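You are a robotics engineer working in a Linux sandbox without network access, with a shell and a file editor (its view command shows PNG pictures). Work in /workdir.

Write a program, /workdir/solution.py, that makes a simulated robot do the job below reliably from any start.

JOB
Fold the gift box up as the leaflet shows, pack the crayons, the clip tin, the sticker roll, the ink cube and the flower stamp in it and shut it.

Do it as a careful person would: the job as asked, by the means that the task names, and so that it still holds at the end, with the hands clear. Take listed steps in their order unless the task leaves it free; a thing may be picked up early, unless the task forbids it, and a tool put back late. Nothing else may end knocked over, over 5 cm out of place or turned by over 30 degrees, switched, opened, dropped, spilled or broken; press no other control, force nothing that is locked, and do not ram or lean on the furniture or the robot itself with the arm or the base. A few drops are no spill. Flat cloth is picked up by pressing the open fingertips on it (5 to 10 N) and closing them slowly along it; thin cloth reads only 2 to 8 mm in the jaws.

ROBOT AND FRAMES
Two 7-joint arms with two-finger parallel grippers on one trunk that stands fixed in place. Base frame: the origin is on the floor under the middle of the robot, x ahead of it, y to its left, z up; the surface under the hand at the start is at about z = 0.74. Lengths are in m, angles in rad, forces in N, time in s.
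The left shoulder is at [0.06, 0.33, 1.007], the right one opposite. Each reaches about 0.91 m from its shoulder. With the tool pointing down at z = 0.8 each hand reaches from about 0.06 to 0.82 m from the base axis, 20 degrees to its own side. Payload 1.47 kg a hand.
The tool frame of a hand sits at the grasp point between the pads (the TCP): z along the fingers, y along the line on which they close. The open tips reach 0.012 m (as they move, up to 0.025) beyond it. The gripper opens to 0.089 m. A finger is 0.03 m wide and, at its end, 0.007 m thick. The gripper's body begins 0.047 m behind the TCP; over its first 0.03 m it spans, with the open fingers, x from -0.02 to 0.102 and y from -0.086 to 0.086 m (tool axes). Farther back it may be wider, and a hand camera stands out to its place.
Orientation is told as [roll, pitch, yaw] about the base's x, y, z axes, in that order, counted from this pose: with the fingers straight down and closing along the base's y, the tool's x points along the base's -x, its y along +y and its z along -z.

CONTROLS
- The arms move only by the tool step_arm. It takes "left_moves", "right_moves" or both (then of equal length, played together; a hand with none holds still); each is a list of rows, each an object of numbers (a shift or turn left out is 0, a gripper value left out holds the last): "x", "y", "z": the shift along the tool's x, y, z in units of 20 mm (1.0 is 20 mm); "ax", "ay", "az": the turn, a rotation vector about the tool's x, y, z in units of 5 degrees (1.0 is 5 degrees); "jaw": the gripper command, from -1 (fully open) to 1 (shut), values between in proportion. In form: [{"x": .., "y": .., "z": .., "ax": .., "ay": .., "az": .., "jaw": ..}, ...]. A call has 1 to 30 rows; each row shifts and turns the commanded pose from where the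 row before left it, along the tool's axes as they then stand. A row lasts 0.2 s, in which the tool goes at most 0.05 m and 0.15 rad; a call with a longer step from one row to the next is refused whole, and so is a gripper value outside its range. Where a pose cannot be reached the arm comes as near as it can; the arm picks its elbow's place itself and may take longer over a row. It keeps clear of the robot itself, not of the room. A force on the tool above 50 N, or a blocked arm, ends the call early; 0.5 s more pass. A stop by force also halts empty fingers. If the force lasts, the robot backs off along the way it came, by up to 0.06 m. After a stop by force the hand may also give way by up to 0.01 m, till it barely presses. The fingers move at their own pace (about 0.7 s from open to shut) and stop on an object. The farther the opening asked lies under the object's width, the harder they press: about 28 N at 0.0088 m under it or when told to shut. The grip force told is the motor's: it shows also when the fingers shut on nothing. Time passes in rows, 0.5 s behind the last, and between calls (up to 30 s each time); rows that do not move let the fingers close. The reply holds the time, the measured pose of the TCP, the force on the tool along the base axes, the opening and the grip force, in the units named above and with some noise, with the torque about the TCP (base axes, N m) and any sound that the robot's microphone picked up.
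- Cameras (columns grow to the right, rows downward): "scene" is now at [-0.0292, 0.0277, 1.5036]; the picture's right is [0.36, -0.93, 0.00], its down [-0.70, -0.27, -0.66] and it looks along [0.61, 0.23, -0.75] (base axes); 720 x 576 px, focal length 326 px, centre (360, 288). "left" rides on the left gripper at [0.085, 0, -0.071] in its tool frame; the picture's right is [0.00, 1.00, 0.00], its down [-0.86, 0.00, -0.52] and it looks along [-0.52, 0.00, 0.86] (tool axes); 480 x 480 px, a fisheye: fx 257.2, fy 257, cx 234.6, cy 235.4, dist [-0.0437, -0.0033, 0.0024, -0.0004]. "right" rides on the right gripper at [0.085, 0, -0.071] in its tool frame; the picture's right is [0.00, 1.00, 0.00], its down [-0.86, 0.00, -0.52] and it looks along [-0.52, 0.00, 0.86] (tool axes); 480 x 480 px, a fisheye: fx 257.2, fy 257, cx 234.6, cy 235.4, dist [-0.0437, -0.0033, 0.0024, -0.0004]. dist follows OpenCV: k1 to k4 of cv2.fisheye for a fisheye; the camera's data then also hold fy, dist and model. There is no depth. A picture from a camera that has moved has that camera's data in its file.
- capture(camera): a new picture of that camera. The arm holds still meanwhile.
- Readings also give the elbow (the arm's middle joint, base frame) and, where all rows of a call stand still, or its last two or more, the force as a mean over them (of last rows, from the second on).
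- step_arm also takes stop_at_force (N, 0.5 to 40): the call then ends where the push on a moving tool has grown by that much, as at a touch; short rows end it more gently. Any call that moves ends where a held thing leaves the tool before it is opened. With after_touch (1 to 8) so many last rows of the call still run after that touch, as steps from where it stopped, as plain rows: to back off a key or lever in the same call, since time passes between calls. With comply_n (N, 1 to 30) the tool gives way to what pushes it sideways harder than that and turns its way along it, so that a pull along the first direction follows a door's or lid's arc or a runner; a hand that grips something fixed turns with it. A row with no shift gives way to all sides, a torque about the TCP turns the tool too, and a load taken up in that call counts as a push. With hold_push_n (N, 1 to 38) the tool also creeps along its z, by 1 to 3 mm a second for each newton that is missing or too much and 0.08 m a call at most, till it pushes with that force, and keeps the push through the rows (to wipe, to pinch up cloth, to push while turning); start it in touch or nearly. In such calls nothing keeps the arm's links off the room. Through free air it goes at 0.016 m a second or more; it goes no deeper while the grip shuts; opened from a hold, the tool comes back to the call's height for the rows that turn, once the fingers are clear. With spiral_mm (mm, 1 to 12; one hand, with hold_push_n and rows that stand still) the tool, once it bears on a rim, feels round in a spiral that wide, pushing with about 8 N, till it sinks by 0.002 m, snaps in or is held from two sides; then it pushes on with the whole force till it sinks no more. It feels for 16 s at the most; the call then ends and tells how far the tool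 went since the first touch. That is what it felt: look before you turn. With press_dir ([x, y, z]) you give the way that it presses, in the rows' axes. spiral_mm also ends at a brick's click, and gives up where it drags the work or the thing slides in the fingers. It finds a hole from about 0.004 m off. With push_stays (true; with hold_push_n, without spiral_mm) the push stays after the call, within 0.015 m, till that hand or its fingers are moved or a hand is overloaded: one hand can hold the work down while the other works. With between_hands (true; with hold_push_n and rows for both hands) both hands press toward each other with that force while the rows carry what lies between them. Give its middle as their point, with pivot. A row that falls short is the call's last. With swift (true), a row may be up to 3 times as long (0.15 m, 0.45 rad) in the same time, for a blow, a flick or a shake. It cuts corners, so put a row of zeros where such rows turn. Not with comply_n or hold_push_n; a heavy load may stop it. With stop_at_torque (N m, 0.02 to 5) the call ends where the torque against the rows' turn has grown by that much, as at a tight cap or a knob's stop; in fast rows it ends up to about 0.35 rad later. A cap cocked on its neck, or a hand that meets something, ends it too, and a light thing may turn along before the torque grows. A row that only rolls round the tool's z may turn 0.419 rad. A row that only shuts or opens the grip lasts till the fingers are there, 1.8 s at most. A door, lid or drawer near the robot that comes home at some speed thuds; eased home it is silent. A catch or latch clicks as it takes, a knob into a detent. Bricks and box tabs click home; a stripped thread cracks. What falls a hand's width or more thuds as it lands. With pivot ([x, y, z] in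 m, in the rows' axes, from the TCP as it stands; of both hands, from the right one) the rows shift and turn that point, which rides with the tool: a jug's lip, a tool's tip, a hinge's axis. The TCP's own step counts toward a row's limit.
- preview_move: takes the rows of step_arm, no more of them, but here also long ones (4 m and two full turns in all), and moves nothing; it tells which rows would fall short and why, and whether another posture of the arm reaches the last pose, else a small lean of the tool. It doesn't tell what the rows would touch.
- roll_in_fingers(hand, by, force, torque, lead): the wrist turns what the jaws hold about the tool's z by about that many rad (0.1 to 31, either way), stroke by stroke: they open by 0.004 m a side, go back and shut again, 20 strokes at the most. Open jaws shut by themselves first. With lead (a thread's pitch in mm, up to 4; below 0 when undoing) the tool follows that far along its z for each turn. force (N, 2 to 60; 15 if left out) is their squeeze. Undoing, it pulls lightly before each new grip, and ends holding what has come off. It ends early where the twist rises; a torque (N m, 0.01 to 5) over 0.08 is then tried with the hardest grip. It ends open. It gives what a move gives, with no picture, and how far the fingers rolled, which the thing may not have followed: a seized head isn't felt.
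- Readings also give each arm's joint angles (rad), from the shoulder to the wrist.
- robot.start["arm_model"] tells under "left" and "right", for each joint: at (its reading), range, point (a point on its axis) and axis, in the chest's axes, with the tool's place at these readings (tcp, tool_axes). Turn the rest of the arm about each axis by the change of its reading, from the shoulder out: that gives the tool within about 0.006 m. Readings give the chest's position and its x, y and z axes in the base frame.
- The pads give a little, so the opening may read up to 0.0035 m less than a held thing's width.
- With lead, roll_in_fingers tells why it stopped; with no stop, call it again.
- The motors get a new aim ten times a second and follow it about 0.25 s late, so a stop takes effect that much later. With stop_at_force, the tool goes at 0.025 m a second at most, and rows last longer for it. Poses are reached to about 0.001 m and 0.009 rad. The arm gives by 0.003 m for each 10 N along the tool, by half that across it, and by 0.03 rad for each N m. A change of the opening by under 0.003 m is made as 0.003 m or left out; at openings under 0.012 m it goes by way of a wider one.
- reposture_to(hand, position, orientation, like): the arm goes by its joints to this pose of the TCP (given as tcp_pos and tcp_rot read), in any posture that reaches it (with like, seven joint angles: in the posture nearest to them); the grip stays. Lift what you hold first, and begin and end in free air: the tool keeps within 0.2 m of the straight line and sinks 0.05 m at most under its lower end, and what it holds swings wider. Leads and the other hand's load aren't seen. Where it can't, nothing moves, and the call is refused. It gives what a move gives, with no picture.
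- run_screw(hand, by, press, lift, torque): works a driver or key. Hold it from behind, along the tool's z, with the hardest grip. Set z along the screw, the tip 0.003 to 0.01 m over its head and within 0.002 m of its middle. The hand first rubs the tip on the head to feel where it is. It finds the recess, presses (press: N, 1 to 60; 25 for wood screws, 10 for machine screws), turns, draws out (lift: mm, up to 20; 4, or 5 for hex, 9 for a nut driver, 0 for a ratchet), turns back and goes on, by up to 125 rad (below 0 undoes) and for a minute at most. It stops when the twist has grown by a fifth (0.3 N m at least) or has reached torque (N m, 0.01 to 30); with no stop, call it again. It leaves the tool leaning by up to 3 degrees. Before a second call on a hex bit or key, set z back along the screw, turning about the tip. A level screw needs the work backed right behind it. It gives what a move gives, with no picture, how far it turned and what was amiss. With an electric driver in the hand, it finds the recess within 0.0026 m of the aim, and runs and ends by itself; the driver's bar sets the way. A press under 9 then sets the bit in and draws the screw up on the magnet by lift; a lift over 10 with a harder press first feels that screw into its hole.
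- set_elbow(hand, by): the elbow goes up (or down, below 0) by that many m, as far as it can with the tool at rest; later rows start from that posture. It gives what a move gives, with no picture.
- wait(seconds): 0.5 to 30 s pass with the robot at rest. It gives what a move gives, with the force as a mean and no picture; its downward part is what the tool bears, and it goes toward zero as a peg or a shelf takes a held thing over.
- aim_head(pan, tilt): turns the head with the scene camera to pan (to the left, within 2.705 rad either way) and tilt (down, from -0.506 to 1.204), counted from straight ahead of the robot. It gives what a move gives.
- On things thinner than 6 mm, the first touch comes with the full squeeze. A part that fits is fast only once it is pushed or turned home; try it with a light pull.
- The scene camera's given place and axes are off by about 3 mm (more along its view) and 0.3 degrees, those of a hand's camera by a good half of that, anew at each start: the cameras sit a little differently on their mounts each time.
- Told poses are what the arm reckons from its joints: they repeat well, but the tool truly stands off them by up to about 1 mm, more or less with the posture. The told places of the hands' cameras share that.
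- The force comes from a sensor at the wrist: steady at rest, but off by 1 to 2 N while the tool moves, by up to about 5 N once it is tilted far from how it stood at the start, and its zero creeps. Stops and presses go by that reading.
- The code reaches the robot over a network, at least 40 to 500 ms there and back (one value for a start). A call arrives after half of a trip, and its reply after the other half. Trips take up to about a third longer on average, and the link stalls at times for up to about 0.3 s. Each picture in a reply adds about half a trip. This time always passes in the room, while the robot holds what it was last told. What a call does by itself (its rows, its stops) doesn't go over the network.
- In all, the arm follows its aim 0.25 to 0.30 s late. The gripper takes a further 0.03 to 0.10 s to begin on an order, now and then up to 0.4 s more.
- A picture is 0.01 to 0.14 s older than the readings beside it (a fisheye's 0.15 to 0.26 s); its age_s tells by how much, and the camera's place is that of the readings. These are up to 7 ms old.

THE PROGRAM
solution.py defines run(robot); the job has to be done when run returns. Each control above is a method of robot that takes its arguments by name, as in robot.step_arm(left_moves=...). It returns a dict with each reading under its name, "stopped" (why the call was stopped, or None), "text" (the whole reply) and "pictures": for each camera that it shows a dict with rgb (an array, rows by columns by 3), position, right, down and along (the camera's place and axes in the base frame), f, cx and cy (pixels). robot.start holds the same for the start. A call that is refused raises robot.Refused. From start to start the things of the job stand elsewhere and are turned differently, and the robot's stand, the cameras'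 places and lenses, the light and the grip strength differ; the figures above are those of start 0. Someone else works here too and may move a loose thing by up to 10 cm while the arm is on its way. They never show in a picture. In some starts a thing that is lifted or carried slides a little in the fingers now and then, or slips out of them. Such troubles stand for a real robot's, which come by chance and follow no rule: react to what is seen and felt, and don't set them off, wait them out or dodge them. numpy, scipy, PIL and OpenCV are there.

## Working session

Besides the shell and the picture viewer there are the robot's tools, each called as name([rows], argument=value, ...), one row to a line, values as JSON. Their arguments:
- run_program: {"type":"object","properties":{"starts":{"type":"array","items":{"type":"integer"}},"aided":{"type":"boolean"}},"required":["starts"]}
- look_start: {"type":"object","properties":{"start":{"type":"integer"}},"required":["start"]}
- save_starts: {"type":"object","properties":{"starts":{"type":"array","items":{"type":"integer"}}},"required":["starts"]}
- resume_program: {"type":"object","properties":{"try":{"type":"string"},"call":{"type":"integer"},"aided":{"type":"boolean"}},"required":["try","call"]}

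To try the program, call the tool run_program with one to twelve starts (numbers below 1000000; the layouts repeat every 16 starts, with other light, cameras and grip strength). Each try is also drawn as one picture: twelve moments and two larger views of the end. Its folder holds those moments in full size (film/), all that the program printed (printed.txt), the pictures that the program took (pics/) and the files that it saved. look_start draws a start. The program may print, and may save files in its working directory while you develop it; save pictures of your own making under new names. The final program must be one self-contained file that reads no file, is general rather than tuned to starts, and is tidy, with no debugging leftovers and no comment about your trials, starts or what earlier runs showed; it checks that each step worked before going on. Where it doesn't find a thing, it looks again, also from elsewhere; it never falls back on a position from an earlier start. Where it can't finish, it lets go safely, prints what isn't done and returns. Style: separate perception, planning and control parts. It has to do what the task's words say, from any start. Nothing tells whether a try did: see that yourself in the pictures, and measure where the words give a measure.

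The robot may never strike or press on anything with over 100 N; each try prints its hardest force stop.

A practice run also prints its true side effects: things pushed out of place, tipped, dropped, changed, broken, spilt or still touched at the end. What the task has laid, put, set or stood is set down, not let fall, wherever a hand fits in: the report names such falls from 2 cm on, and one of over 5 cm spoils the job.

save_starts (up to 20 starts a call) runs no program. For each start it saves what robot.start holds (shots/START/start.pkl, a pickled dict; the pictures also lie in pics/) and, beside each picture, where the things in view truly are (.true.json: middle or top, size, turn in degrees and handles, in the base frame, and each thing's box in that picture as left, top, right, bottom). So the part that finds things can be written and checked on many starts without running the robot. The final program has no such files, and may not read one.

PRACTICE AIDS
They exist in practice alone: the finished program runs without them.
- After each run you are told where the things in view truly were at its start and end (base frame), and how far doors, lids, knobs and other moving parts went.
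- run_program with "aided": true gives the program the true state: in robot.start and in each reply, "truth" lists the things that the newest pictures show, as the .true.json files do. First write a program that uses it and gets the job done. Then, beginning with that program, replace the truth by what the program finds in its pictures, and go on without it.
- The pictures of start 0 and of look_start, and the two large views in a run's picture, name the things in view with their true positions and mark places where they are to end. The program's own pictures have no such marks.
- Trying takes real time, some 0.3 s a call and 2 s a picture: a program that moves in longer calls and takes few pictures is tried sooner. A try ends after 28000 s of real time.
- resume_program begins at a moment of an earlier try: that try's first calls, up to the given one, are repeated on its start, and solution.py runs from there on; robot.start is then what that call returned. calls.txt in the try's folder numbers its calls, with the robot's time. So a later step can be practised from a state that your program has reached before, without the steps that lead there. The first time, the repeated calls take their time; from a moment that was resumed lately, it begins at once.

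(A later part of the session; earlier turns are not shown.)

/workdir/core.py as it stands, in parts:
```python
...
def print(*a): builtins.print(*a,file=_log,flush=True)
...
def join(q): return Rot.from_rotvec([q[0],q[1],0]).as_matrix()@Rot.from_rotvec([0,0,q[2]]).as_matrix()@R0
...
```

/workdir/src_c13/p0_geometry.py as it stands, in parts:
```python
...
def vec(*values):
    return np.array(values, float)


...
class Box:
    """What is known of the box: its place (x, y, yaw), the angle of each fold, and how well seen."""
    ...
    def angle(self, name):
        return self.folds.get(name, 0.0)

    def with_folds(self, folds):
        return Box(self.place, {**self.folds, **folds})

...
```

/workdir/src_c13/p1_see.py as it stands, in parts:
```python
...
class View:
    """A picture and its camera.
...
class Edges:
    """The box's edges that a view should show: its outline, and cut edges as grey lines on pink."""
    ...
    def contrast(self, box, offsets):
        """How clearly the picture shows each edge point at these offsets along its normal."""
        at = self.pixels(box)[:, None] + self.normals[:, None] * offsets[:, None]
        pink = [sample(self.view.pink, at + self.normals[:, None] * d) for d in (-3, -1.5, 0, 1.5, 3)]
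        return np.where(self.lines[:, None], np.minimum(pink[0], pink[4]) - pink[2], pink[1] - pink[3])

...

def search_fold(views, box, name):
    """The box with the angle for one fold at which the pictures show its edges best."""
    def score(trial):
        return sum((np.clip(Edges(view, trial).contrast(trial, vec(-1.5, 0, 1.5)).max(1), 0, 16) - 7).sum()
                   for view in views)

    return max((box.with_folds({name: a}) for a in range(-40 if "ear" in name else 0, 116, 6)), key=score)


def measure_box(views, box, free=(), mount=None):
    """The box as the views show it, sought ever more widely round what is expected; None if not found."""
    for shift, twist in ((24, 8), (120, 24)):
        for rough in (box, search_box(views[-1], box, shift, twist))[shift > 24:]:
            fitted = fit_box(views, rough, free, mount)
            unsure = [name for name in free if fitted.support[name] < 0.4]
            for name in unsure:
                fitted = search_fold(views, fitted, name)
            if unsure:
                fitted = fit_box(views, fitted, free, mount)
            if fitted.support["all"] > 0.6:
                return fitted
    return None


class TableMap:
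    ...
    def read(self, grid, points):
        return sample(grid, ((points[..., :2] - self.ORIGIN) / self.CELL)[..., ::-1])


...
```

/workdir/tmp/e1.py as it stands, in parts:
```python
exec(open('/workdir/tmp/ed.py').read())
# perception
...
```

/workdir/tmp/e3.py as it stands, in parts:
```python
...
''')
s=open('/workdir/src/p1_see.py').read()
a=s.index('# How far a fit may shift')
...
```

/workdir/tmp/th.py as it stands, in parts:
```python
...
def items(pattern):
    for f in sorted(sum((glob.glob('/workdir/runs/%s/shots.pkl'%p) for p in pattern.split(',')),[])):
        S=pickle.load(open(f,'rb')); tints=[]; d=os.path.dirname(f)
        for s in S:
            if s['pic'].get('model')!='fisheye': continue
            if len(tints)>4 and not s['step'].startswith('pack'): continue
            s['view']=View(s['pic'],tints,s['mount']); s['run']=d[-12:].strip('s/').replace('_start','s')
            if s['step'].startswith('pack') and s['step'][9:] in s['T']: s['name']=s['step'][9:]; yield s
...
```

run_program(starts=[134,135,136,137], aided=true)

```text
start 134: the program ran to its end; ended at 633 s after 261 calls; force stops 0; side effects: none; picture: runs/089_start134/film.png
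truly, at the start (base frame, m): gift box middle [0.5, 0.194, 0.741], turned -74.0 degrees; crayons middle [0.628, -0.066, 0.753], turned -85.0 degrees; gift box inside top [0.502, 0.194, 0.743], turned -74.0 degrees; clip tin middle [0.473, -0.044, 0.753], turned -71.0 degrees; sticker roll middle [0.56, -0.122, 0.753], turned -81.0 degrees; ink cube middle [0.486, -0.133, 0.753], turned -87.0 degrees; flower stamp middle [0.547, -0.033, 0.754], turned -73.0 degrees; gift box front wall middle [0.411, 0.167, 0.741], turned to -0.0 degrees (shut 90.0, open 0.0); gift box wall top middle [0.387, 0.16, 0.741], turned to -0.0 degrees (shut 90.0, open 0.0); gift box inner wall middle [0.364, 0.153, 0.741], turned to -0.0 degrees (shut 90.0, open 0.0); gift box left front ear middle [0.377, 0.275, 0.741], turned to -0.0 degrees (shut 90.0, open 0.0); gift box left side middle [0.468, 0.302, 0.741], turned to 0.0 degrees (shut 90.0, open 0.0); gift box right front ear middle [0.441, 0.058, 0.741], turned to -0.0 degrees (shut 90.0, open 0.0); gift box right side middle [0.532, 0.085, 0.741], turned to 0.0 degrees (shut 90.0, open 0.0); gift box back wall middle [0.59, 0.22, 0.741], turned to -0.0 degrees (shut 90.0, open 0.0); gift box left back ear middle [0.557, 0.328, 0.741], turned to 0.0 degrees (shut 90.0, open 0.0)
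truly, at the end (base frame, m): gift box middle [0.448, 0.207, 0.741], turned -90.0 degrees; crayons middle [0.628, -0.066, 0.753], turned -85.0 degrees; gift box inside top [0.45, 0.207, 0.743], turned -90.0 degrees; clip tin middle [0.473, -0.044, 0.753], turned -71.0 degrees; sticker roll middle [0.56, -0.122, 0.753], turned -81.0 degrees; ink cube middle [0.486, -0.133, 0.753], turned -87.0 degrees; flower stamp middle [0.547, -0.033, 0.754], turned -73.0 degrees; gift box right side middle [0.448, 0.11, 0.763], turned to 77.1 degrees (shut 90.0, open 0.0); gift box left side middle [0.448, 0.301, 0.763], turned to 83.2 degrees (shut 90.0, open 0.0); gift box right back ear middle [0.519, 0.134, 0.768], turned to 84.1 degrees (shut 90.0, open 0.0); gift box right front ear middle [0.376, 0.136, 0.768], turned to 81.4 degrees (shut 90.0, open 0.0); gift box left front ear middle [0.376, 0.274, 0.766], turned to 82.8 degrees (shut 90.0, open 0.0); gift box left back ear middle [0.517, 0.277, 0.766], turned to 88.2 degrees (shut 90.0, open 0.0); gift box inner wall middle [0.339, 0.206, 0.779], turned to 20.3 degrees (shut 90.0, open 0.0); cream goods tray middle [0.554, -0.078, 0.745], turned -81.0 degrees; gift box front wall middle [0.355, 0.206, 0.747], turned to 13.8 degrees (shut 90.0, open 0.0)
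truly, parts that move: gift box front wall turns from 90 (shut) to 0 (open) degrees: -0 at the start, -0 to 90.9 on the way, 13.8 at the end; gift box wall top turns from 90 (shut) to 0 (open) degrees: -0 at the start, -0 to 132.3 on the way, 70.3 at the end; gift box inner wall turns from 90 (shut) to 0 (open) degrees: -0 at the start, -0 to 48.3 on the way, 20.3 at the end; gift box left front ear turns from 90 (shut) to 0 (open) degrees: -0 at the start, -70.5 to 159.1 on the way, 82.8 at the end; gift box left side turns from 90 (shut) to 0 (open) degrees: 0 at the start, -0.1 to 158.4 on the way, 83.2 at the end; gift box right front ear turns from 90 (shut) to 0 (open) degrees: -0 at the start, -54.2 to 157.6 on the way, 81.4 at the end; gift box right side turns from 90 (shut) to 0 (open) degrees: 0 at the start, -0.1 to 153.8 on the way, 77.1 at the end; gift box back wall turns from 90 (shut) to 0 (open) degrees: -0 at the start, -0.5 to 11.9 on the way, -0 at the end
Trouble while trying to fold and latch the front wall: harness after raise_front.
Trouble while trying to fold and latch the front wall: harness after bend_front_in.
Trouble while trying to fold and latch the front wall: harness after astride.
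Trouble while trying to fold and latch the front wall: the right hand has not got hold of the doubled front wall.
Trouble while trying to fold and latch the front wall: the right hand has not got hold of the doubled front wall.
Trouble while trying to fold and latch the front wall: the right hand has not got hold of the doubled front wall.
Trouble while trying to fold and latch the front wall: the right hand has not got hold of the doubled front wall.
Not done: fold and latch the front wall; fold back wall, wings and tuck; pack the crayons; pack the clip tin; pack the sticker roll; pack the ink cube; pack the flower stamp; check the packing; shut the lid.

start 135: the program ran to its end; ended at 831 s after 358 calls; force stops 0; side effects: none; picture: runs/089_start135/film.png
truly, at the start (base frame, m): gift box middle [0.525, 0.02, 0.741], turned -102.0 degrees; crayons middle [0.546, -0.237, 0.753], turned -104.0 degrees; gift box inside top [0.526, 0.02, 0.743], turned -102.0 degrees; clip tin middle [0.406, -0.166, 0.753], turned -90.0 degrees; sticker roll middle [0.464, -0.268, 0.753], turned -100.0 degrees; ink cube middle [0.39, -0.254, 0.753], turned -106.0 degrees; flower stamp middle [0.48, -0.179, 0.754], turned -92.0 degrees; rag middle [0.477, -0.467, 0.75], its own corners [[0.336, -0.367, 0.741], [0.338, -0.54, 0.744], [0.623, -0.589, 0.741], [0.612, -0.375, 0.741]], 58% lying open; gift box inner wall middle [0.385, 0.05, 0.741], turned to 0.0 degrees (shut 90.0, open 0.0); gift box wall top middle [0.409, 0.045, 0.741], turned to -0.0 degrees (shut 90.0, open 0.0); gift box front wall middle [0.433, 0.04, 0.741], turned to -0.0 degrees (shut 90.0, open 0.0); gift box right front ear middle [0.408, -0.071, 0.741], turned to -0.0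 degrees (shut 90.0, open 0.0); gift box left front ear middle [0.454, 0.151, 0.741], turned to -0.0 degrees (shut 90.0, open 0.0); cream goods tray middle [0.472, -0.223, 0.745], turned -100.0 degrees; gift box right side middle [0.501, -0.09, 0.741], turned to 0.0 degrees (shut 90.0, open 0.0); gift box left side middle [0.548, 0.131, 0.741], turned to 0.0 degrees (shut 90.0, open 0.0)
truly, at the end (base frame, m): gift box middle [0.466, 0.074, 0.742], turned -90.0 degrees; crayons middle [0.546, -0.237, 0.753], turned -104.0 degrees; gift box inside top [0.467, 0.074, 0.743], turned -90.0 degrees; clip tin middle [0.406, -0.166, 0.753], turned -90.0 degrees; sticker roll middle [0.464, -0.268, 0.753], turned -100.0 degrees; ink cube middle [0.39, -0.254, 0.753], turned -106.0 degrees; flower stamp middle [0.48, -0.179, 0.754], turned -92.0 degrees; gift box right side middle [0.465, -0.018, 0.763], turned to 89.0 degrees (shut 90.0, open 0.0); gift box left side middle [0.466, 0.166, 0.763], turned to 89.8 degrees (shut 90.0, open 0.0); gift box right back ear middle [0.536, 0.006, 0.763], turned to 84.5 degrees (shut 90.0, open 0.0); gift box right front ear middle [0.397, 0.01, 0.763], turned to 89.5 degrees (shut 90.0, open 0.0); gift box left front ear middle [0.397, 0.139, 0.763], turned to 89.5 degrees (shut 90.0, open 0.0); gift box wall top middle [0.397, 0.074, 0.785], turned to 86.7 degrees (shut 90.0, open 0.0); gift box left back ear middle [0.535, 0.141, 0.763], turned to 87.8 degrees (shut 90.0, open 0.0); gift box inner wall middle [0.401, 0.074, 0.764], turned to 92.3 degrees (shut 90.0, open 0.0); cream goods tray middle [0.472, -0.223, 0.745], turned -100.0 degrees
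truly, parts that move: gift box inner wall turns from 90 (shut) to 0 (open) degrees: 0 at the start, 0 to 110.2 on the way, 92.3 at the end; gift box wall top turns from 90 (shut) to 0 (open) degrees: -0 at the start, -0 to 97.9 on the way, 86.7 at the end; gift box front wall turns from 90 (shut) to 0 (open) degrees: -0 at the start, -0 to 91 on the way, 89.3 at the end; gift box right front ear turns from 90 (shut) to 0 (open) degrees: -0 at the start, -57.7 to 158.8 on the way, 89.5 at the end; gift box left front ear turns from 90 (shut) to 0 (open) degrees: -0 at the start, -70 to 159.6 on the way, 89.5 at the end; gift box right side turns from 90 (shut) to 0 (open) degrees: 0 at the start, -0.1 to 154.7 on the way, 89 at the end; gift box left side turns from 90 (shut) to 0 (open) degrees: 0 at the start, -0.2 to 158.3 on the way, 89.8 at the end; gift box right back ear turns from 90 (shut) to 0 (open) degrees: 0 at the start, -57.7 to 164 on the way, 84.5 at the end
Trouble while trying to fold and latch the front wall: harness after raise_front.
Trouble while trying to fold and latch the front wall: harness after bend_front_in.
Trouble while trying to fold and latch the front wall: harness after astride.
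Trouble while trying to fold and latch the front wall: harness after squeeze_front.
Trouble while trying to fold and latch the front wall: the tabs do not click into their slots.
Trouble while trying to fold and latch the front wall: the tabs do not click into their slots.
Trouble while trying to fold and latch the front wall: the tabs do not click into their slots.
Not done: fold and latch the front wall; fold back wall, wings and tuck; pack the crayons; pack the clip tin; pack the sticker roll; pack the ink cube; pack the flower stamp; check the packing; shut the lid.

start 136: the program ran to its end; ended at 830 s after 346 calls; force stops 0; side effects: none; picture: runs/089_start136/film.png
truly, at the start (base frame, m): gift box middle [0.564, 0.188, 0.741], turned -112.0 degrees; crayons middle [0.63, -0.088, 0.753], turned -94.0 degrees; gift box inside top [0.566, 0.187, 0.743], turned -112.0 degrees; clip tin middle [0.48, -0.044, 0.753], turned -80.0 degrees; sticker roll middle [0.555, -0.133, 0.753], turned -90.0 degrees; ink cube middle [0.48, -0.134, 0.753], turned -96.0 degrees; flower stamp middle [0.555, -0.043, 0.754], turned -82.0 degrees; gift box front wall middle [0.478, 0.224, 0.741], turned to -0.0 degrees (shut 90.0, open 0.0); gift box wall top middle [0.455, 0.233, 0.741], turned to -0.0 degrees (shut 90.0, open 0.0); gift box inner wall middle [0.433, 0.242, 0.741], turned to 0.0 degrees (shut 90.0, open 0.0); gift box right front ear middle [0.433, 0.12, 0.741], turned to -0.0 degrees (shut 90.0, open 0.0); gift box right side middle [0.521, 0.083, 0.741], turned to 0.0 degrees (shut 90.0, open 0.0); gift box left front ear middle [0.519, 0.329, 0.741], turned to -0.0 degrees (shut 90.0, open 0.0); gift box left side middle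 [0.608, 0.293, 0.741], turned to 0.0 degrees (shut 90.0, open 0.0); gift box back wall middle [0.651, 0.152, 0.741], turned to -0.0 degrees (shut 90.0, open 0.0); gift box right back ear middle [0.607, 0.048, 0.741], turned to 0.0 degrees (shut 90.0, open 0.0)
truly, at the end (base frame, m): gift box middle [0.484, 0.182, 0.741], turned -90.0 degrees; crayons middle [0.63, -0.088, 0.753], turned -94.0 degrees; gift box inside top [0.486, 0.182, 0.743], turned -90.0 degrees; clip tin middle [0.48, -0.044, 0.753], turned -80.0 degrees; sticker roll middle [0.555, -0.133, 0.753], turned -90.0 degrees; ink cube middle [0.48, -0.134, 0.753], turned -96.0 degrees; flower stamp middle [0.555, -0.043, 0.754], turned -82.0 degrees; gift box right side middle [0.484, 0.09, 0.763], turned to 89.1 degrees (shut 90.0, open 0.0); gift box left side middle [0.484, 0.273, 0.763], turned to 89.8 degrees (shut 90.0, open 0.0); gift box right back ear middle [0.555, 0.114, 0.763], turned to 84.7 degrees (shut 90.0, open 0.0); gift box right front ear middle [0.416, 0.117, 0.763], turned to 89.5 degrees (shut 90.0, open 0.0); gift box left front ear middle [0.416, 0.246, 0.763], turned to 89.5 degrees (shut 90.0, open 0.0); gift box wall top middle [0.416, 0.182, 0.785], turned to 87.8 degrees (shut 90.0, open 0.0); gift box left back ear middle [0.553, 0.249, 0.763], turned to 87.4 degrees (shut 90.0, open 0.0); cream goods tray middle [0.555, -0.088, 0.745], turned -90.0 degrees; gift box inner wall middle [0.419, 0.182, 0.764], turned to 91.2 degrees (shut 90.0, open 0.0)
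truly, parts that move: gift box front wall turns from 90 (shut) to 0 (open) degrees: -0 at the start, -0 to 91.1 on the way, 89.3 at the end; gift box wall top turns from 90 (shut) to 0 (open) degrees: -0 at the start, -0 to 97.8 on the way, 87.8 at the end; gift box inner wall turns from 90 (shut) to 0 (open) degrees: 0 at the start, 0 to 109.4 on the way, 91.2 at the end; gift box right front ear turns from 90 (shut) to 0 (open) degrees: -0 at the start, -54.6 to 159.7 on the way, 89.5 at the end; gift box right side turns from 90 (shut) to 0 (open) degrees: 0 at the start, -0.1 to 153.9 on the way, 89.1 at the end; gift box left front ear turns from 90 (shut) to 0 (open) degrees: -0 at the start, -71.2 to 160.4 on the way, 89.5 at the end; gift box left side turns from 90 (shut) to 0 (open) degrees: 0 at the start, -0.1 to 158.7 on the way, 89.8 at the end; gift box back wall turns from 90 (shut) to 0 (open) degrees: -0 at the start, -0.3 to 11.2 on the way, 0 at the end
Trouble while trying to fold and latch the front wall: harness after raise_front.
Trouble while trying to fold and latch the front wall: harness after bend_front_in.
Trouble while trying to fold and latch the front wall: harness after astride.
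Trouble while trying to fold and latch the front wall: harness after squeeze_front.
Trouble while trying to fold and latch the front wall: the tabs do not click into their slots.
Trouble while trying to fold and latch the front wall: the tabs do not click into their slots.
Trouble while trying to fold and latch the front wall: the tabs do not click into their slots.
Not done: fold and latch the front wall; fold back wall, wings and tuck; pack the crayons; pack the clip tin; pack the sticker roll; pack the ink cube; pack the flower stamp; check the packing; shut the lid.

start 137: the program ran to its end; ended at 797 s after 347 calls; force stops 0; side effects: none; picture: runs/089_start137/film.png
truly, at the start (base frame, m): gift box middle [0.616, 0.32, 0.741], turned -86.0 degrees; crayons middle [0.454, -0.032, 0.753], turned 110.0 degrees; gift box inside top [0.617, 0.32, 0.743], turned -86.0 degrees; clip tin middle [0.609, -0.011, 0.753], turned 124.0 degrees; sticker roll middle [0.503, 0.04, 0.753], turned 114.0 degrees; ink cube middle [0.572, 0.071, 0.753], turned 108.0 degrees; flower stamp middle [0.54, -0.042, 0.754], turned 122.0 degrees; gift box front wall middle [0.523, 0.314, 0.741], turned to -0.0 degrees (shut 90.0, open 0.0); gift box wall top middle [0.498, 0.312, 0.741], turned to -0.0 degrees (shut 90.0, open 0.0); gift box left front ear middle [0.512, 0.426, 0.741], turned to -0.0 degrees (shut 90.0, open 0.0); gift box inner wall middle [0.473, 0.31, 0.741], turned to 0.0 degrees (shut 90.0, open 0.0); cream goods tray middle [0.522, -0.001, 0.745], turned 114.0 degrees; gift box left side middle [0.607, 0.433, 0.741], turned to 0.0 degrees (shut 90.0, open 0.0); gift box right front ear middle [0.529, 0.201, 0.741], turned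 to -0.0 degrees (shut 90.0, open 0.0); gift box right side middle [0.624, 0.207, 0.741], turned to 0.0 degrees (shut 90.0, open 0.0); gift box back wall middle [0.709, 0.327, 0.741], turned to -0.0 degrees (shut 90.0, open 0.0)
truly, at the end (base frame, m): gift box middle [0.437, 0.29, 0.741], turned -90.0 degrees; crayons middle [0.454, -0.032, 0.753], turned 110.0 degrees; gift box inside top [0.439, 0.29, 0.743], turned -90.0 degrees; clip tin middle [0.609, -0.011, 0.753], turned 124.0 degrees; sticker roll middle [0.503, 0.04, 0.753], turned 114.0 degrees; ink cube middle [0.572, 0.071, 0.753], turned 108.0 degrees; flower stamp middle [0.54, -0.042, 0.754], turned 122.0 degrees; gift box right side middle [0.437, 0.198, 0.763], turned to 89.0 degrees (shut 90.0, open 0.0); gift box left side middle [0.437, 0.381, 0.763], turned to 89.7 degrees (shut 90.0, open 0.0); gift box right back ear middle [0.507, 0.222, 0.763], turned to 85.2 degrees (shut 90.0, open 0.0); gift box right front ear middle [0.368, 0.225, 0.763], turned to 89.5 degrees (shut 90.0, open 0.0); gift box left front ear middle [0.369, 0.354, 0.763], turned to 89.5 degrees (shut 90.0, open 0.0); gift box wall top middle [0.368, 0.29, 0.785], turned to 87.1 degrees (shut 90.0, open 0.0); gift box left back ear middle [0.506, 0.357, 0.763], turned to 87.7 degrees (shut 90.0, open 0.0); gift box inner wall middle [0.372, 0.29, 0.764], turned to 92.0 degrees (shut 90.0, open 0.0); gift box front wall middle [0.365, 0.29, 0.763], turned to 89.3 degrees (shut 90.0, open 0.0)
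truly, parts that move: gift box front wall turns from 90 (shut) to 0 (open) degrees: -0 at the start, -0 to 91 on the way, 89.3 at the end; gift box wall top turns from 90 (shut) to 0 (open) degrees: -0 at the start, -0 to 98 on the way, 87.1 at the end; gift box left front ear turns from 90 (shut) to 0 (open) degrees: -0 at the start, -72.5 to 156.7 on the way, 89.5 at the end; gift box inner wall turns from 90 (shut) to 0 (open) degrees: 0 at the start, 0 to 109.7 on the way, 92 at the end; gift box left side turns from 90 (shut) to 0 (open) degrees: 0 at the start, -0.1 to 159.1 on the way, 89.7 at the end; gift box right front ear turns from 90 (shut) to 0 (open) degrees: -0 at the start, -50 to 162 on the way, 89.5 at the end; gift box right side turns from 90 (shut) to 0 (open) degrees: 0 at the start, -0.1 to 152.6 on the way, 89 at the end; gift box back wall turns from 90 (shut) to 0 (open) degrees: -0 at the start, -0.8 to 11.2 on the way, 0 at the end
Trouble while trying to fold and latch the front wall: harness after raise_front.
Trouble while trying to fold and latch the front wall: harness after bend_front_in.
Trouble while trying to fold and latch the front wall: harness after astride.
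Trouble while trying to fold and latch the front wall: harness after squeeze_front.
Trouble while trying to fold and latch the front wall: the tabs do not click into their slots.
Trouble while trying to fold and latch the front wall: the tabs do not click into their slots.
Trouble while trying to fold and latch the front wall: the tabs do not click into their slots.
Not done: fold and latch the front wall; fold back wall, wings and tuck; pack the crayons; pack the clip tin; pack the sticker roll; pack the ink cube; pack the flower stamp; check the packing; shut the lid.
```

```bash
cd /workdir; for d in runs/089_*; do echo $d; sed -n '/STEP 5/,$p' $d/log.txt | grep "LOOK\|TROUBLE\|heard" | cut -c1-150| head -22; done; echo; sed -n '/harness after astride/,$p' runs/089_start134/log.txt | grep -v "drift\|repost" | head -32 | sed -E 's/ eL[BF]=[0-9]+//g; s/ eR[BF]=[0-9]+//g; s/\|l [^|]*//' | cut -c1-150
```

```text
runs/089_start134
== TROUBLE fold and latch the front wall Failed('harness after raise_front')
  LOOK fold and latch the front wall views 2 err [-0.1 -0.1  0. ] sup 0.74 F 44/46(0.8) T 19/0(0.4) 0.6s
== TROUBLE fold and latch the front wall Failed('harness after bend_front_in')
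  LOOK fold and latch the front wall views 2 err [-0.2  0.2 -0.3] sup 0.87 F 50/51(0.9) T 35/24(0.0) 2.2s
== TROUBLE fold and latch the front wall Failed('harness after astride')
  LOOK fold and latch the front wall views 2 err [-0.4  0.4 -0.2] sup 0.80 F 51/52(0.9) T 52/51(1.0) 0.6s
== TROUBLE fold and latch the front wall Failed('the right hand has not got hold of the doubled front wall')
  LOOK fold and latch the front wall views 2 err [-0.1  0.1 -0.1] sup 0.76 F 103/30(0.7) T 64/77(0.1) 3.4s
== TROUBLE fold and latch the front wall Failed('the right hand has not got hold of the doubled front wall')
  LOOK fold and latch the front wall views 2 err [-0.7  1.6 -0.5] sup 0.72 F 59/14(0.6) T 48/77(0.9) 0.6s
== TROUBLE fold and latch the front wall Failed('the right hand has not got hold of the doubled front wall')
  LOOK fold and latch the front wall views 2 err [-0.2 -0.3  0.2] sup 0.75 F 49/14(0.7) T 56/73(0.0) 2.1s
== TROUBLE fold and latch the front wall Failed('the right hand has not got hold of the doubled front wall')
runs/089_start135
== TROUBLE fold and latch the front wall Failed('harness after raise_front')
  LOOK fold and latch the front wall views 2 err [ 1.4  0.  -0.2] sup 0.69 F 41/46(0.9) T 19/0(0.8) 0.6s
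== TROUBLE fold and latch the front wall Failed('harness after bend_front_in')
  LOOK fold and latch the front wall views 2 err [ 0.9  0.9 -0.4] sup 0.84 F 50/51(0.9) T 37/28(0.0) 2.2s
== TROUBLE fold and latch the front wall Failed('harness after astride')
  LOOK fold and latch the front wall views 2 err [ 0.9  0.7 -0.2] sup 0.81 F 49/52(1.0) T 79/53(0.9) 2.1s
== TROUBLE fold and latch the front wall Failed('harness after squeeze_front')
  LOOK fold and latch the front wall views 2 err [ 0.8 -0.4 -0.3] sup 0.86 F 88/90(1.0) T 90/77(1.0) 3.7s
    !! heard: click, click
== TROUBLE fold and latch the front wall Failed('the tabs do not click into their slots')
  LOOK fold and latch the front wall views 2 err [ 0.7 -0.6 -0.4] sup 0.88 F 88/89(1.0) T 92/84(1.0) 3.7s
== TROUBLE fold and latch the front wall Failed('the tabs do not click into their slots')
  LOOK fold and latch the front wall views 2 err [ 1.1 -0.6  0. ] sup 0.87 F 88/89(1.0) T 91/86(1.0) 3.7s
== TROUBLE fold and latch the front wall Failed('the tabs do not click into their slots')
runs/089_start136
== TROUBLE fold and latch the front wall Failed('harness after raise_front')
  LOOK fold and latch the front wall views 2 err [ 0.8 -0.1 -0.1] sup 0.75 F 43/47(0.8) T 19/0(0.4) 0.6s
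== TROUBLE fold and latch the front wall Failed('harness after bend_front_in')
  LOOK fold and latch the front wall views 2 err [1.1 0.4 0. ] sup 0.89 F 50/51(0.9) T 36/28(0.0) 2.3s
== TROUBLE fold and latch the front wall Failed('harness after astride')
  LOOK fold and latch the front wall views 2 err [ 0.8  0.6 -0.1] sup 0.86 F 50/52(1.0) T 79/53(0.9) 2.2s
== TROUBLE fold and latch the front wall Failed('harness after squeeze_front')
  LOOK fold and latch the front wall views 2 err [ 0.8 -0.2 -0. ] sup 0.89 F 88/90(1.0) T 91/77(1.0) 3.8s
    !! heard: click, click
== TROUBLE fold and latch the front wall Failed('the tabs do not click into their slots')
  LOOK fold and latch the front wall views 2 err [ 1.2  0.  -0.1] sup 0.91 F 88/89(1.0) T 91/85(1.0) 3.4s
== TROUBLE fold and latch the front wall Failed('the tabs do not click into their slots')
  LOOK fold and latch the front wall views 2 err [ 0.5 -0.4 -0.1] sup 0.91 F 88/89(1.0) T 91/87(1.0) 3.5s
== TROUBLE fold and latch the front wall Failed('the tabs do not click into their slots')
runs/089_start137
== TROUBLE fold and latch the front wall Failed('harness after raise_front')
  LOOK fold and latch the front wall views 2 err [ 0.1 -0.4 -0.1] sup 0.78 F 42/47(1.0) T 19/0(0.6) 0.6s
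== TROUBLE fold and latch the front wall Failed('harness after bend_front_in')
  LOOK fold and latch the front wall views 2 err [ 0.3 -0.2 -0. ] sup 0.90 F 50/51(1.0) T 35/26(0.0) 2.3s
== TROUBLE fold and latch the front wall Failed('harness after astride')
  LOOK fold and latch the front wall views 2 err [-0.2  0.1 -0.5] sup 0.87 F 50/52(1.0) T 77/53(0.8) 2.1s
== TROUBLE fold and latch the front wall Failed('harness after squeeze_front')
  LOOK fold and latch the front wall views 2 err [-0.3 -1.   0.1] sup 0.88 F 88/90(1.0) T 92/77(1.0) 3.5s
    !! heard: click, click
== TROUBLE fold and latch the front wall Failed('the tabs do not click into their slots')
  LOOK fold and latch the front wall views 2 err [-0.3 -0.9  0.1] sup 0.92 F 88/89(1.0) T 90/84(1.0) 3.5s
== TROUBLE fold and latch the front wall Failed('the tabs do not click into their slots')
  LOOK fold and latch the front wall views 2 err [-0.5 -0.9 -0.1] sup 0.90 F 88/89(1.0) T 92/86(1.0) 3.3s
== TROUBLE fold and latch the front wall Failed('the tabs do not click into their slots')

== TROUBLE fold and latch the front wall Failed('harness after astride')
#151 let_go<withdraw |r -56.6,-12.7,72.4 F -0.1,0.0,-0.2 o62.0 | F=52 I=23 SL=90 SR=81 T=51 box 0,1 y0 t0
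#152 let_go<withdraw | F=52 I=23 SL=83 SR=81 T=51 box 0,1 y0 t0
#153 withdraw<<module> |r 0.5,-149.7,199.2 F 0.3,0.1,-0.5 o80.0 | F=52 I=23 SL=83 T=51 box 0,1 y0 t0
#154 withdraw<<module> |r 0.1,-149.5,199.7 F 0.6,0.1,-0.2 o88.7 | F=52 I=23 SL=83 T=51 box 0,1 y0 t0
#156 withdraw<<module> | F=52 I=23 SL=83 SR=81 T=51 box 0,1 y0 t0
#158 look<<module> |r 45.4,-51.4,194.2 F 0.2,-0.1,-0.5 o88.7 | I=23 SL=83 SR=81 T=51 box 0,1 y0 t0
#160 look<<module> |r -0.0,-150.1,200.2 F 0.3,0.3,-0.2 o88.7 | F=52 I=23 SL=83 SR=81 T=51 box 0,1 y0 t0
  LOOK fold and latch the front wall views 2 err [-0.4  0.4 -0.2] sup 0.80 F 51/52(0.9) T 52/51(1.0) 0.6s
== STEP 5 fold and latch the front wall from call 162 t=376
#163 hold_left_wall<fold_front | F=52 I=23 SL=83 T=51 box 0,-0 y0 t0
#164 hold_left_wall<fold_front | F=52 I=23 SL=83 T=51 box 0,-0 y0 t0
#165 hold_left_wall<fold_front | F=51 I=23 SL=90 T=51 box 0,1 y0 t0
#166 move_box<fold_front | F=51 I=23 SL=90 T=51 box 1,-0 y-0 t0
#167 fold_front<f |r 17.4,-115.7,174.5 F 0.5,-0.3,-0.6 o11.5 | F=51 I=23 SL=90 SR=81 T=51 box 0,1 y0 t0
#168 fold_front<f |r 20.6,-110.3,169.8 F 0.4,-0.1,-0.3 o0.0 | F=51 I=23 SL=90 SR=81 T=51 box 0,1 y0 t0
#170 raise_front_again<fold_front |r -125.7,-0.2,66.0 F 0.8,0.4,-0.4 o0.0 | F=51 I=23 SL=90 SR=81 T=51 box 0,1 y0 t0
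#171 raise_front_again<fold_front |r -48.2,-0.4,72.7 F 0.6,0.2,0.4 o0.0 | F=66 I=25 SL=90 SR=80 T=60 box 0,1 y0 t0
#172 bend_front_in<f |r -60.5,0.2,57.8 F 0.9,-0.6,3.2 o34.8 | F=22 I=35 SL=90 SR=80 T=82 box -0,1 y0 t0
#173 draw_inner_down<fold_front |r -57.1,0.9,13.1 F 0.8,0.3,3.9 o30.5 | F=16 I=44 SL=90 SR=80 T=128 box -0,0 y-0 t0
#174 draw_inner_down<fold_front |r -61.0,-0.2,12.5 F 1.6,0.3,1.4 o30.0 | F=16 I=44 SL=90 SR=80 T=129 box -0,0 y-0 t0
#175 draw_inner_down<fold_front |r -66.5,0.4,13.4 F 1.7,0.7,1.8 o13.2 | F=17 I=44 SL=90 SR=80 T=131 box -0,1 y-0 t0
#176 squeeze_front<f |r -68.1,-0.2,14.0 F 0.3,0.2,0.7 o0.0 | F=17 I=43 SL=90 SR=79 T=132 box 0,0 y-0 t0
== TROUBLE fold and latch the front wall Failed('the right hand has not got hold of the doubled front wall')
#177 let_go<withdraw |r -67.1,-15.2,71.7 F 0.2,0.0,-0.6 o32.0 | F=30 I=23 SL=90 SR=77 T=77 box 0,0 y0 t0
#178 let_go<withdraw | F=30 I=23 SL=83 SR=77 T=77 box 0,0 y0 t0
#179 withdraw<<module> |r 0.1,-151.2,200.1 F 0.4,0.0,-0.3 o72.0 | F=30 I=23 SL=83 T=77 box 0,0 y0 t0
#180 withdraw<<module> |r 0.1,-150.2,199.6 F 0.5,0.0,-0.8 o87.5 | F=30 I=23 SL=83 T=77 box 0,0 y0 t0
#182 withdraw<<module> | I=23 SL=83 SR=77 T=77 box 0,0 y0 t0
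#184 look<<module> |r 45.5,-52.0,193.9 F 0.4,-0.2,-0.5 o87.5 | I=23 SL=83 SR=77 T=77 box 0,0 y-0 t0
#186 look<<module> |r 0.3,-150.2,199.6 F 0.5,0.0,-0.1 o87.5 | I=23 SL=83 SR=77 T=77 box 0,0 y0 t0
  LOOK fold and latch the front wall views 2 err [-0.1  0.1 -0.1] sup 0.76 F 103/30(0.7) T 64/77(0.1) 3.4s
```

```bash
cd /workdir && sed -n '/harness after astride/,$p' runs/089_start135/log.txt | grep -v "drift\|repost" | head -48 | sed -E 's/ eL[BF]=[0-9]+//g; s/ eR[BF]=[0-9]+//g; s/\|l [^|]*//' | cut -c1-150
```

```text
== TROUBLE fold and latch the front wall Failed('harness after astride')
#163 let_go<withdraw |r -57.2,-13.1,71.0 F -0.2,1.1,-0.2 o62.8 | F=52 I=24 SL=90 SR=81 T=53 box -2,0 y-0 t0
#164 let_go<withdraw | F=52 I=24 SL=83 SR=81 T=53 box -2,0 y-0 t0
#165 withdraw<<module> |r 0.1,-149.2,199.6 F -0.3,1.0,0.0 o80.8 | F=52 I=24 SL=83 T=53 box -2,0 y-0 t0
#166 withdraw<<module> |r 0.3,-149.0,199.1 F -0.2,1.1,-0.1 o86.8 | F=52 I=24 SL=83 T=53 box -2,0 y-0 t0
#168 withdraw<<module> | I=24 SL=83 SR=81 T=53 box -2,0 y-0 t0
#170 look<<module> |r 44.7,-51.2,193.9 F -0.5,1.0,0.0 o86.8 | I=24 SL=83 SR=81 T=53 box -2,0 y-0 t0
#172 look<<module> |r -0.1,-149.0,199.0 F -0.5,1.0,-0.1 o86.8 | I=24 SL=83 SR=81 T=53 box -2,0 y-0 t0
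  LOOK fold and latch the front wall views 2 err [ 0.9  0.7 -0.2] sup 0.81 F 49/52(1.0) T 79/53(0.9) 2.1s
== STEP 5 fold and latch the front wall from call 174 t=424
#175 hold_left_wall<fold_front | F=52 I=24 SL=83 T=53 box -1,-1 y0 t0
#176 hold_left_wall<fold_front | F=52 I=24 SL=83 T=53 box -1,-1 y0 t0
#177 hold_left_wall<fold_front | F=51 I=24 SL=90 T=53 box -1,0 y0 t0
#178 move_box<fold_front | F=51 I=24 SL=90 T=53 box -1,-1 y0 t0
#179 fold_front<f |r 17.3,-115.8,174.8 F -0.2,0.6,-0.1 o12.4 | F=51 I=24 SL=90 T=53 box -1,0 y-0 t0
#180 fold_front<f |r 20.4,-109.9,169.6 F -0.4,0.9,-0.2 o0.0 | F=51 I=24 SL=90 SR=81 T=53 box -1,0 y0 t0
#182 catch_front<fold_front |r -74.8,0.1,41.8 F -0.6,0.9,0.2 o70.4 | F=51 I=24 SL=90 SR=81 T=53 box -1,0 y0 t0
#183 catch_front<fold_front |r -56.6,0.7,51.2 F -3.4,0.5,-0.1 o44.4 | F=90 I=24 SL=90 SR=80 T=49 box 1,1 y1 t1
#184 draw_inner_down<fold_front |r -57.2,3.1,14.7 F -1.3,0.7,0.3 o30.0 | F=91 I=50 SL=90 SR=90 T=98 box 0,1 y1 t0
    !! stopped in row 13 (right hand): the held thing left the tool; the commanded pose is now the measured one
#185 draw_inner_down<fold_front |r -57.2,2.9,14.4 F -1.9,3.3,5.1 o30.0 | F=90 I=50 SL=90 SR=90 T=98 box 0,1 y1 t0
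#186 draw_inner_down<fold_front |r -61.8,1.4,13.0 F -2.6,2.2,2.1 o30.4 | F=91 I=57 SL=90 SR=90 T=98 box -1,-0 y0 t0
#187 draw_inner_down<fold_front |r -66.0,1.4,14.2 F -1.6,2.9,4.0 o16.4 | F=91 I=97 SL=90 SR=88 T=72 box -1,-0 y0 t0
#188 squeeze_front<f |r -68.3,1.4,14.5 F -3.1,2.7,2.3 o9.6 | F=90 I=110 SL=90 SR=88 T=70 box -0,0 y0 t0
#189 bear<squeeze_front |r -68.4,1.4,14.5 F -2.6,2.4,8.8 o9.6 | F=90 I=110 SL=90 SR=88 T=70 box -0,0 y0 t0
== TROUBLE fold and latch the front wall Failed('harness after squeeze_front')
#190 let_go<withdraw |r -67.3,-13.3,72.3 F -0.5,0.8,-0.3 o41.6 | F=90 I=102 SL=90 SR=88 T=77 box -2,0 y0 t0
#191 let_go<withdraw | F=90 I=102 SL=90 SR=88 T=77 box -2,0 y0 t0
#192 withdraw<<module> |r 0.6,-150.4,200.3 F -0.3,0.9,-0.3 o73.6 | F=90 I=102 SL=90 T=77 box -2,0 y0 t0
#193 withdraw<<module> |r 0.1,-150.3,200.2 F -0.3,0.9,-0.2 o88.8 | F=90 I=102 SL=90 T=77 box -2,0 y0 t0
#195 withdraw<<module> | I=102 SL=90 SR=88 T=77 box -2,0 y0 t0
#197 look<<module> |r 45.0,-51.2,195.1 F -0.3,1.1,0.2 o88.8 | F=90 I=102 SL=90 SR=88 T=77 box -2,0 y0 t0
#199 look<<module> |r 0.2,-149.7,200.0 F -0.5,1.1,0.2 o88.8 | I=102 SL=90 SR=88 T=77 box -2,0 y0 t0
  LOOK fold and latch the front wall views 2 err [ 0.8 -0.4 -0.3] sup 0.86 F 88/90(1.0) T 90/77(1.0) 3.7s
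== STEP 5 fold and latch the front wall from call 201 t=499
#202 hold_left_wall<fold_front | F=90 I=102 SL=90 T=77 box -1,0 y0 t0
#203 hold_left_wall<fold_front | F=90 I=102 SL=90 T=77 box -1,0 y0 t0
#204 hold_left_wall<fold_front | F=90 I=101 SL=90 T=77 box -1,-1 y0 t0
#205 move_box<fold_front | F=90 I=101 SL=90 T=78 box 1,0 y0 t0
#206 fold_front<f |r 17.7,-115.5,174.5 F -0.4,1.1,0.1 o11.6 | F=89 I=100 SL=90 T=79 box -0,0 y0 t0
#207 fold_front<f |r 20.3,-108.9,169.8 F -0.4,1.0,0.0 o0.0 | F=89 I=100 SL=90 SR=88 T=79 box -0,0 y0 t0
#209 catch_front<fold_front |r -56.4,0.3,57.1 F -0.7,1.2,0.6 o69.6 | F=89 I=100 SL=90 SR=88 T=79 box -0,0 y0 t0
#210 catch_front<fold_front |r -55.8,0.8,51.9 F -2.6,1.1,0.4 o44.0 | F=90 I=99 SL=91 SR=89 T=80 box 2,1 y1 t0
    !! heard: click, click
#211 draw_inner_down<fold_front |r -57.5,0.5,9.8 F -1.5,1.0,0.7 o29.6 | F=89 I=97 SL=90 SR=89 T=82 box 1,0 y1 t0
#212 draw_inner_down<fold_front |r -61.6,0.2,11.1 F -2.4,1.0,-0.8 o30.0 | F=89 I=97 SL=90 SR=89 T=82 box 1,-0 y1 t0
#213 draw_inner_down<fold_front |r -66.6,0.3,12.2 F -1.6,1.1,-0.3 o13.2 | F=89 I=97 SL=90 SR=89 T=82 box 1,0 y1 t0
#214 squeeze_front<f |r -67.2,1.0,13.3 F -2.3,1.4,-0.1 o9.6 | F=90 I=99 SL=90 SR=89 T=81 box 1,0 y0 t0
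```

```bash
cd /workdir && cat > /tmp/e.py <<'EOF'
exec(open('/workdir/tmp/ed.py').read())
s=open('/workdir/src/p1_see.py').read()
a=s.index('def search_fold('); b=s.index('def measure_box(')
s=s[:a]+'''def best_seen(views, boxes):
    """Of these boxes, the one whose edges the pictures show best."""
    def score(box):
        return sum((np.clip(Edges(view, box).contrast(box, vec(-1.5, 0, 1.5)).max(1), 0, 16) - 7).sum()
                   for view in views)

    return max(boxes, key=score)


def search_fold(views, box, name):
    """The box with the best angle for one fold."""
    return best_seen(views, (box.with_folds({name: a}) for a in range(-40 if "ear" in name else 0, 116, 6)))


def search_front(views, box):
    """The box with the best angles for the front wall, its rim and its inner panel together."""
    bends = ((0, 0), (13, 0), (26, 2), (36, 2), (45, 2), (50, 12), (52, 23), (55, 35), (55, 50), (60, 65), (80, 99))
    return best_seen(views, (box.with_folds({"front": front, "rim": rim, "inner": inner})
                             for front in range(0, 91, 5) for rim, inner in bends))


'''+s[b:]
open('/workdir/src/p1_see.py','w').write(s)
EOF
python3 /tmp/e.py; grep -l "click" runs/08[57]*/log.txt | wc -l; for d in runs/08[57]*; do sed '/STEP 5/,$d' $d/log.txt | grep -c click; done | tr '\n' ' '; for d in runs/085*; do sed -n '/STEP 6/,$p' $d/log.txt | grep -c click; done | tr '\n' ' '
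cat > tmp/t_front.py <<'EOF'
import pickle,glob,time,sys
exec(''.join(open(f).read() for f in sorted(glob.glob('/workdir/src/p[0-6]_*.py'))))
for d in sorted(glob.glob('/workdir/runs/'+sys.argv[1])):
    shots=pickle.load(open(d+'/shots.pkl','rb')); tints=[]
    views={s['n']:View(s['pic'],tints,s['mount']) for s in shots if s['where'].startswith('look') or 'look' in s['where'] or 'lay_out' in s['where']}
    groups={}
    for s in shots:
        if s['step'].startswith('fold and latch') and 'group' in s: groups.setdefault(s['group'],[]).append(s)
    for g,ss in groups.items():
        vs=[views.get(s['n']) or View(s['pic'],tints,s['mount']) for s in ss]; k=ss[-1]['known']
        t=time.time()
        b=measure_box(vs,Box(*ss[0]['expected']).with_folds({'front':52,'rim':45,'inner':0}))
        if b is None: print('no box'); continue
        sup=b.support['all']; b=search_front(vs,b)
        print(d[-12:],g,'sup %.2f'%sup,'seen',[b.angle(n) for n in('front','rim','inner')],'true',[round(k[n]) for n in('front','rim','inner')],'%.1fs'%(time.time()-t))
EOF
nproc; for i in 134 135 136 137; do python3 tmp/t_front.py "089_start$i" > tmp/tf_$i.txt 2>&1 & done; wait; cat tmp/tf_13[4-7].txt
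```

```text
16
0 0 0 0 0 0 0 0 0 0 0 0 0 0 0 0 0 0 0 0 0 0 0 0 0 0 0 0 2
089_start134 114 sup 0.73 seen [45, 0, 0] true [46, 0, 0] 30.7s
089_start134 136 sup 0.75 seen [50, 36, 2] true [51, 24, 8] 30.7s
089_start134 159 sup 0.80 seen [50, 60, 65] true [52, 51, 23] 29.8s
089_start134 185 sup 0.70 seen [30, 55, 50] true [30, 77, 23] 29.4s
089_start134 211 sup 0.72 seen [15, 55, 50] true [14, 77, 23] 29.0s
089_start134 237 sup 0.76 seen [10, 55, 50] true [14, 73, 21] 28.8s
089_start135 125 sup 0.66 seen [40, 13, 0] true [46, 0, 0] 30.5s
089_start135 147 sup 0.69 seen [50, 36, 2] true [51, 28, 7] 31.0s
089_start135 171 sup 0.70 seen [50, 60, 65] true [52, 53, 24] 30.2s
089_start135 198 sup 0.63 seen [85, 55, 50] true [90, 77, 102] 29.1s
089_start135 252 sup 0.62 seen [85, 55, 50] true [89, 84, 95] 29.1s
089_start135 306 sup 0.62 seen [85, 55, 50] true [89, 86, 93] 28.5s
089_start136 114 sup 0.73 seen [50, 0, 0] true [47, 0, 0] 30.7s
089_start136 136 sup 0.76 seen [50, 36, 2] true [51, 28, 6] 31.0s
089_start136 160 sup 0.80 seen [50, 55, 35] true [52, 53, 25] 30.4s
089_start136 186 sup 0.78 seen [85, 55, 35] true [90, 77, 102] 29.4s
089_start136 240 sup 0.80 seen [85, 55, 35] true [89, 85, 94] 29.3s
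089_start136 294 sup 0.79 seen [85, 55, 35] true [89, 87, 92] 28.2s
089_start137 115 sup 0.73 seen [40, 13, 0] true [47, 0, 0] 30.8s
089_start137 137 sup 0.75 seen [50, 36, 2] true [51, 26, 6] 30.9s
089_start137 161 sup 0.83 seen [45, 55, 35] true [52, 53, 22] 30.2s
089_start137 187 sup 0.79 seen [85, 55, 35] true [90, 77, 102] 29.1s
089_start137 241 sup 0.82 seen [90, 55, 35] true [89, 84, 95] 29.2s
089_start137 295 sup 0.80 seen [90, 55, 35] true [89, 86, 93] 28.8s
```

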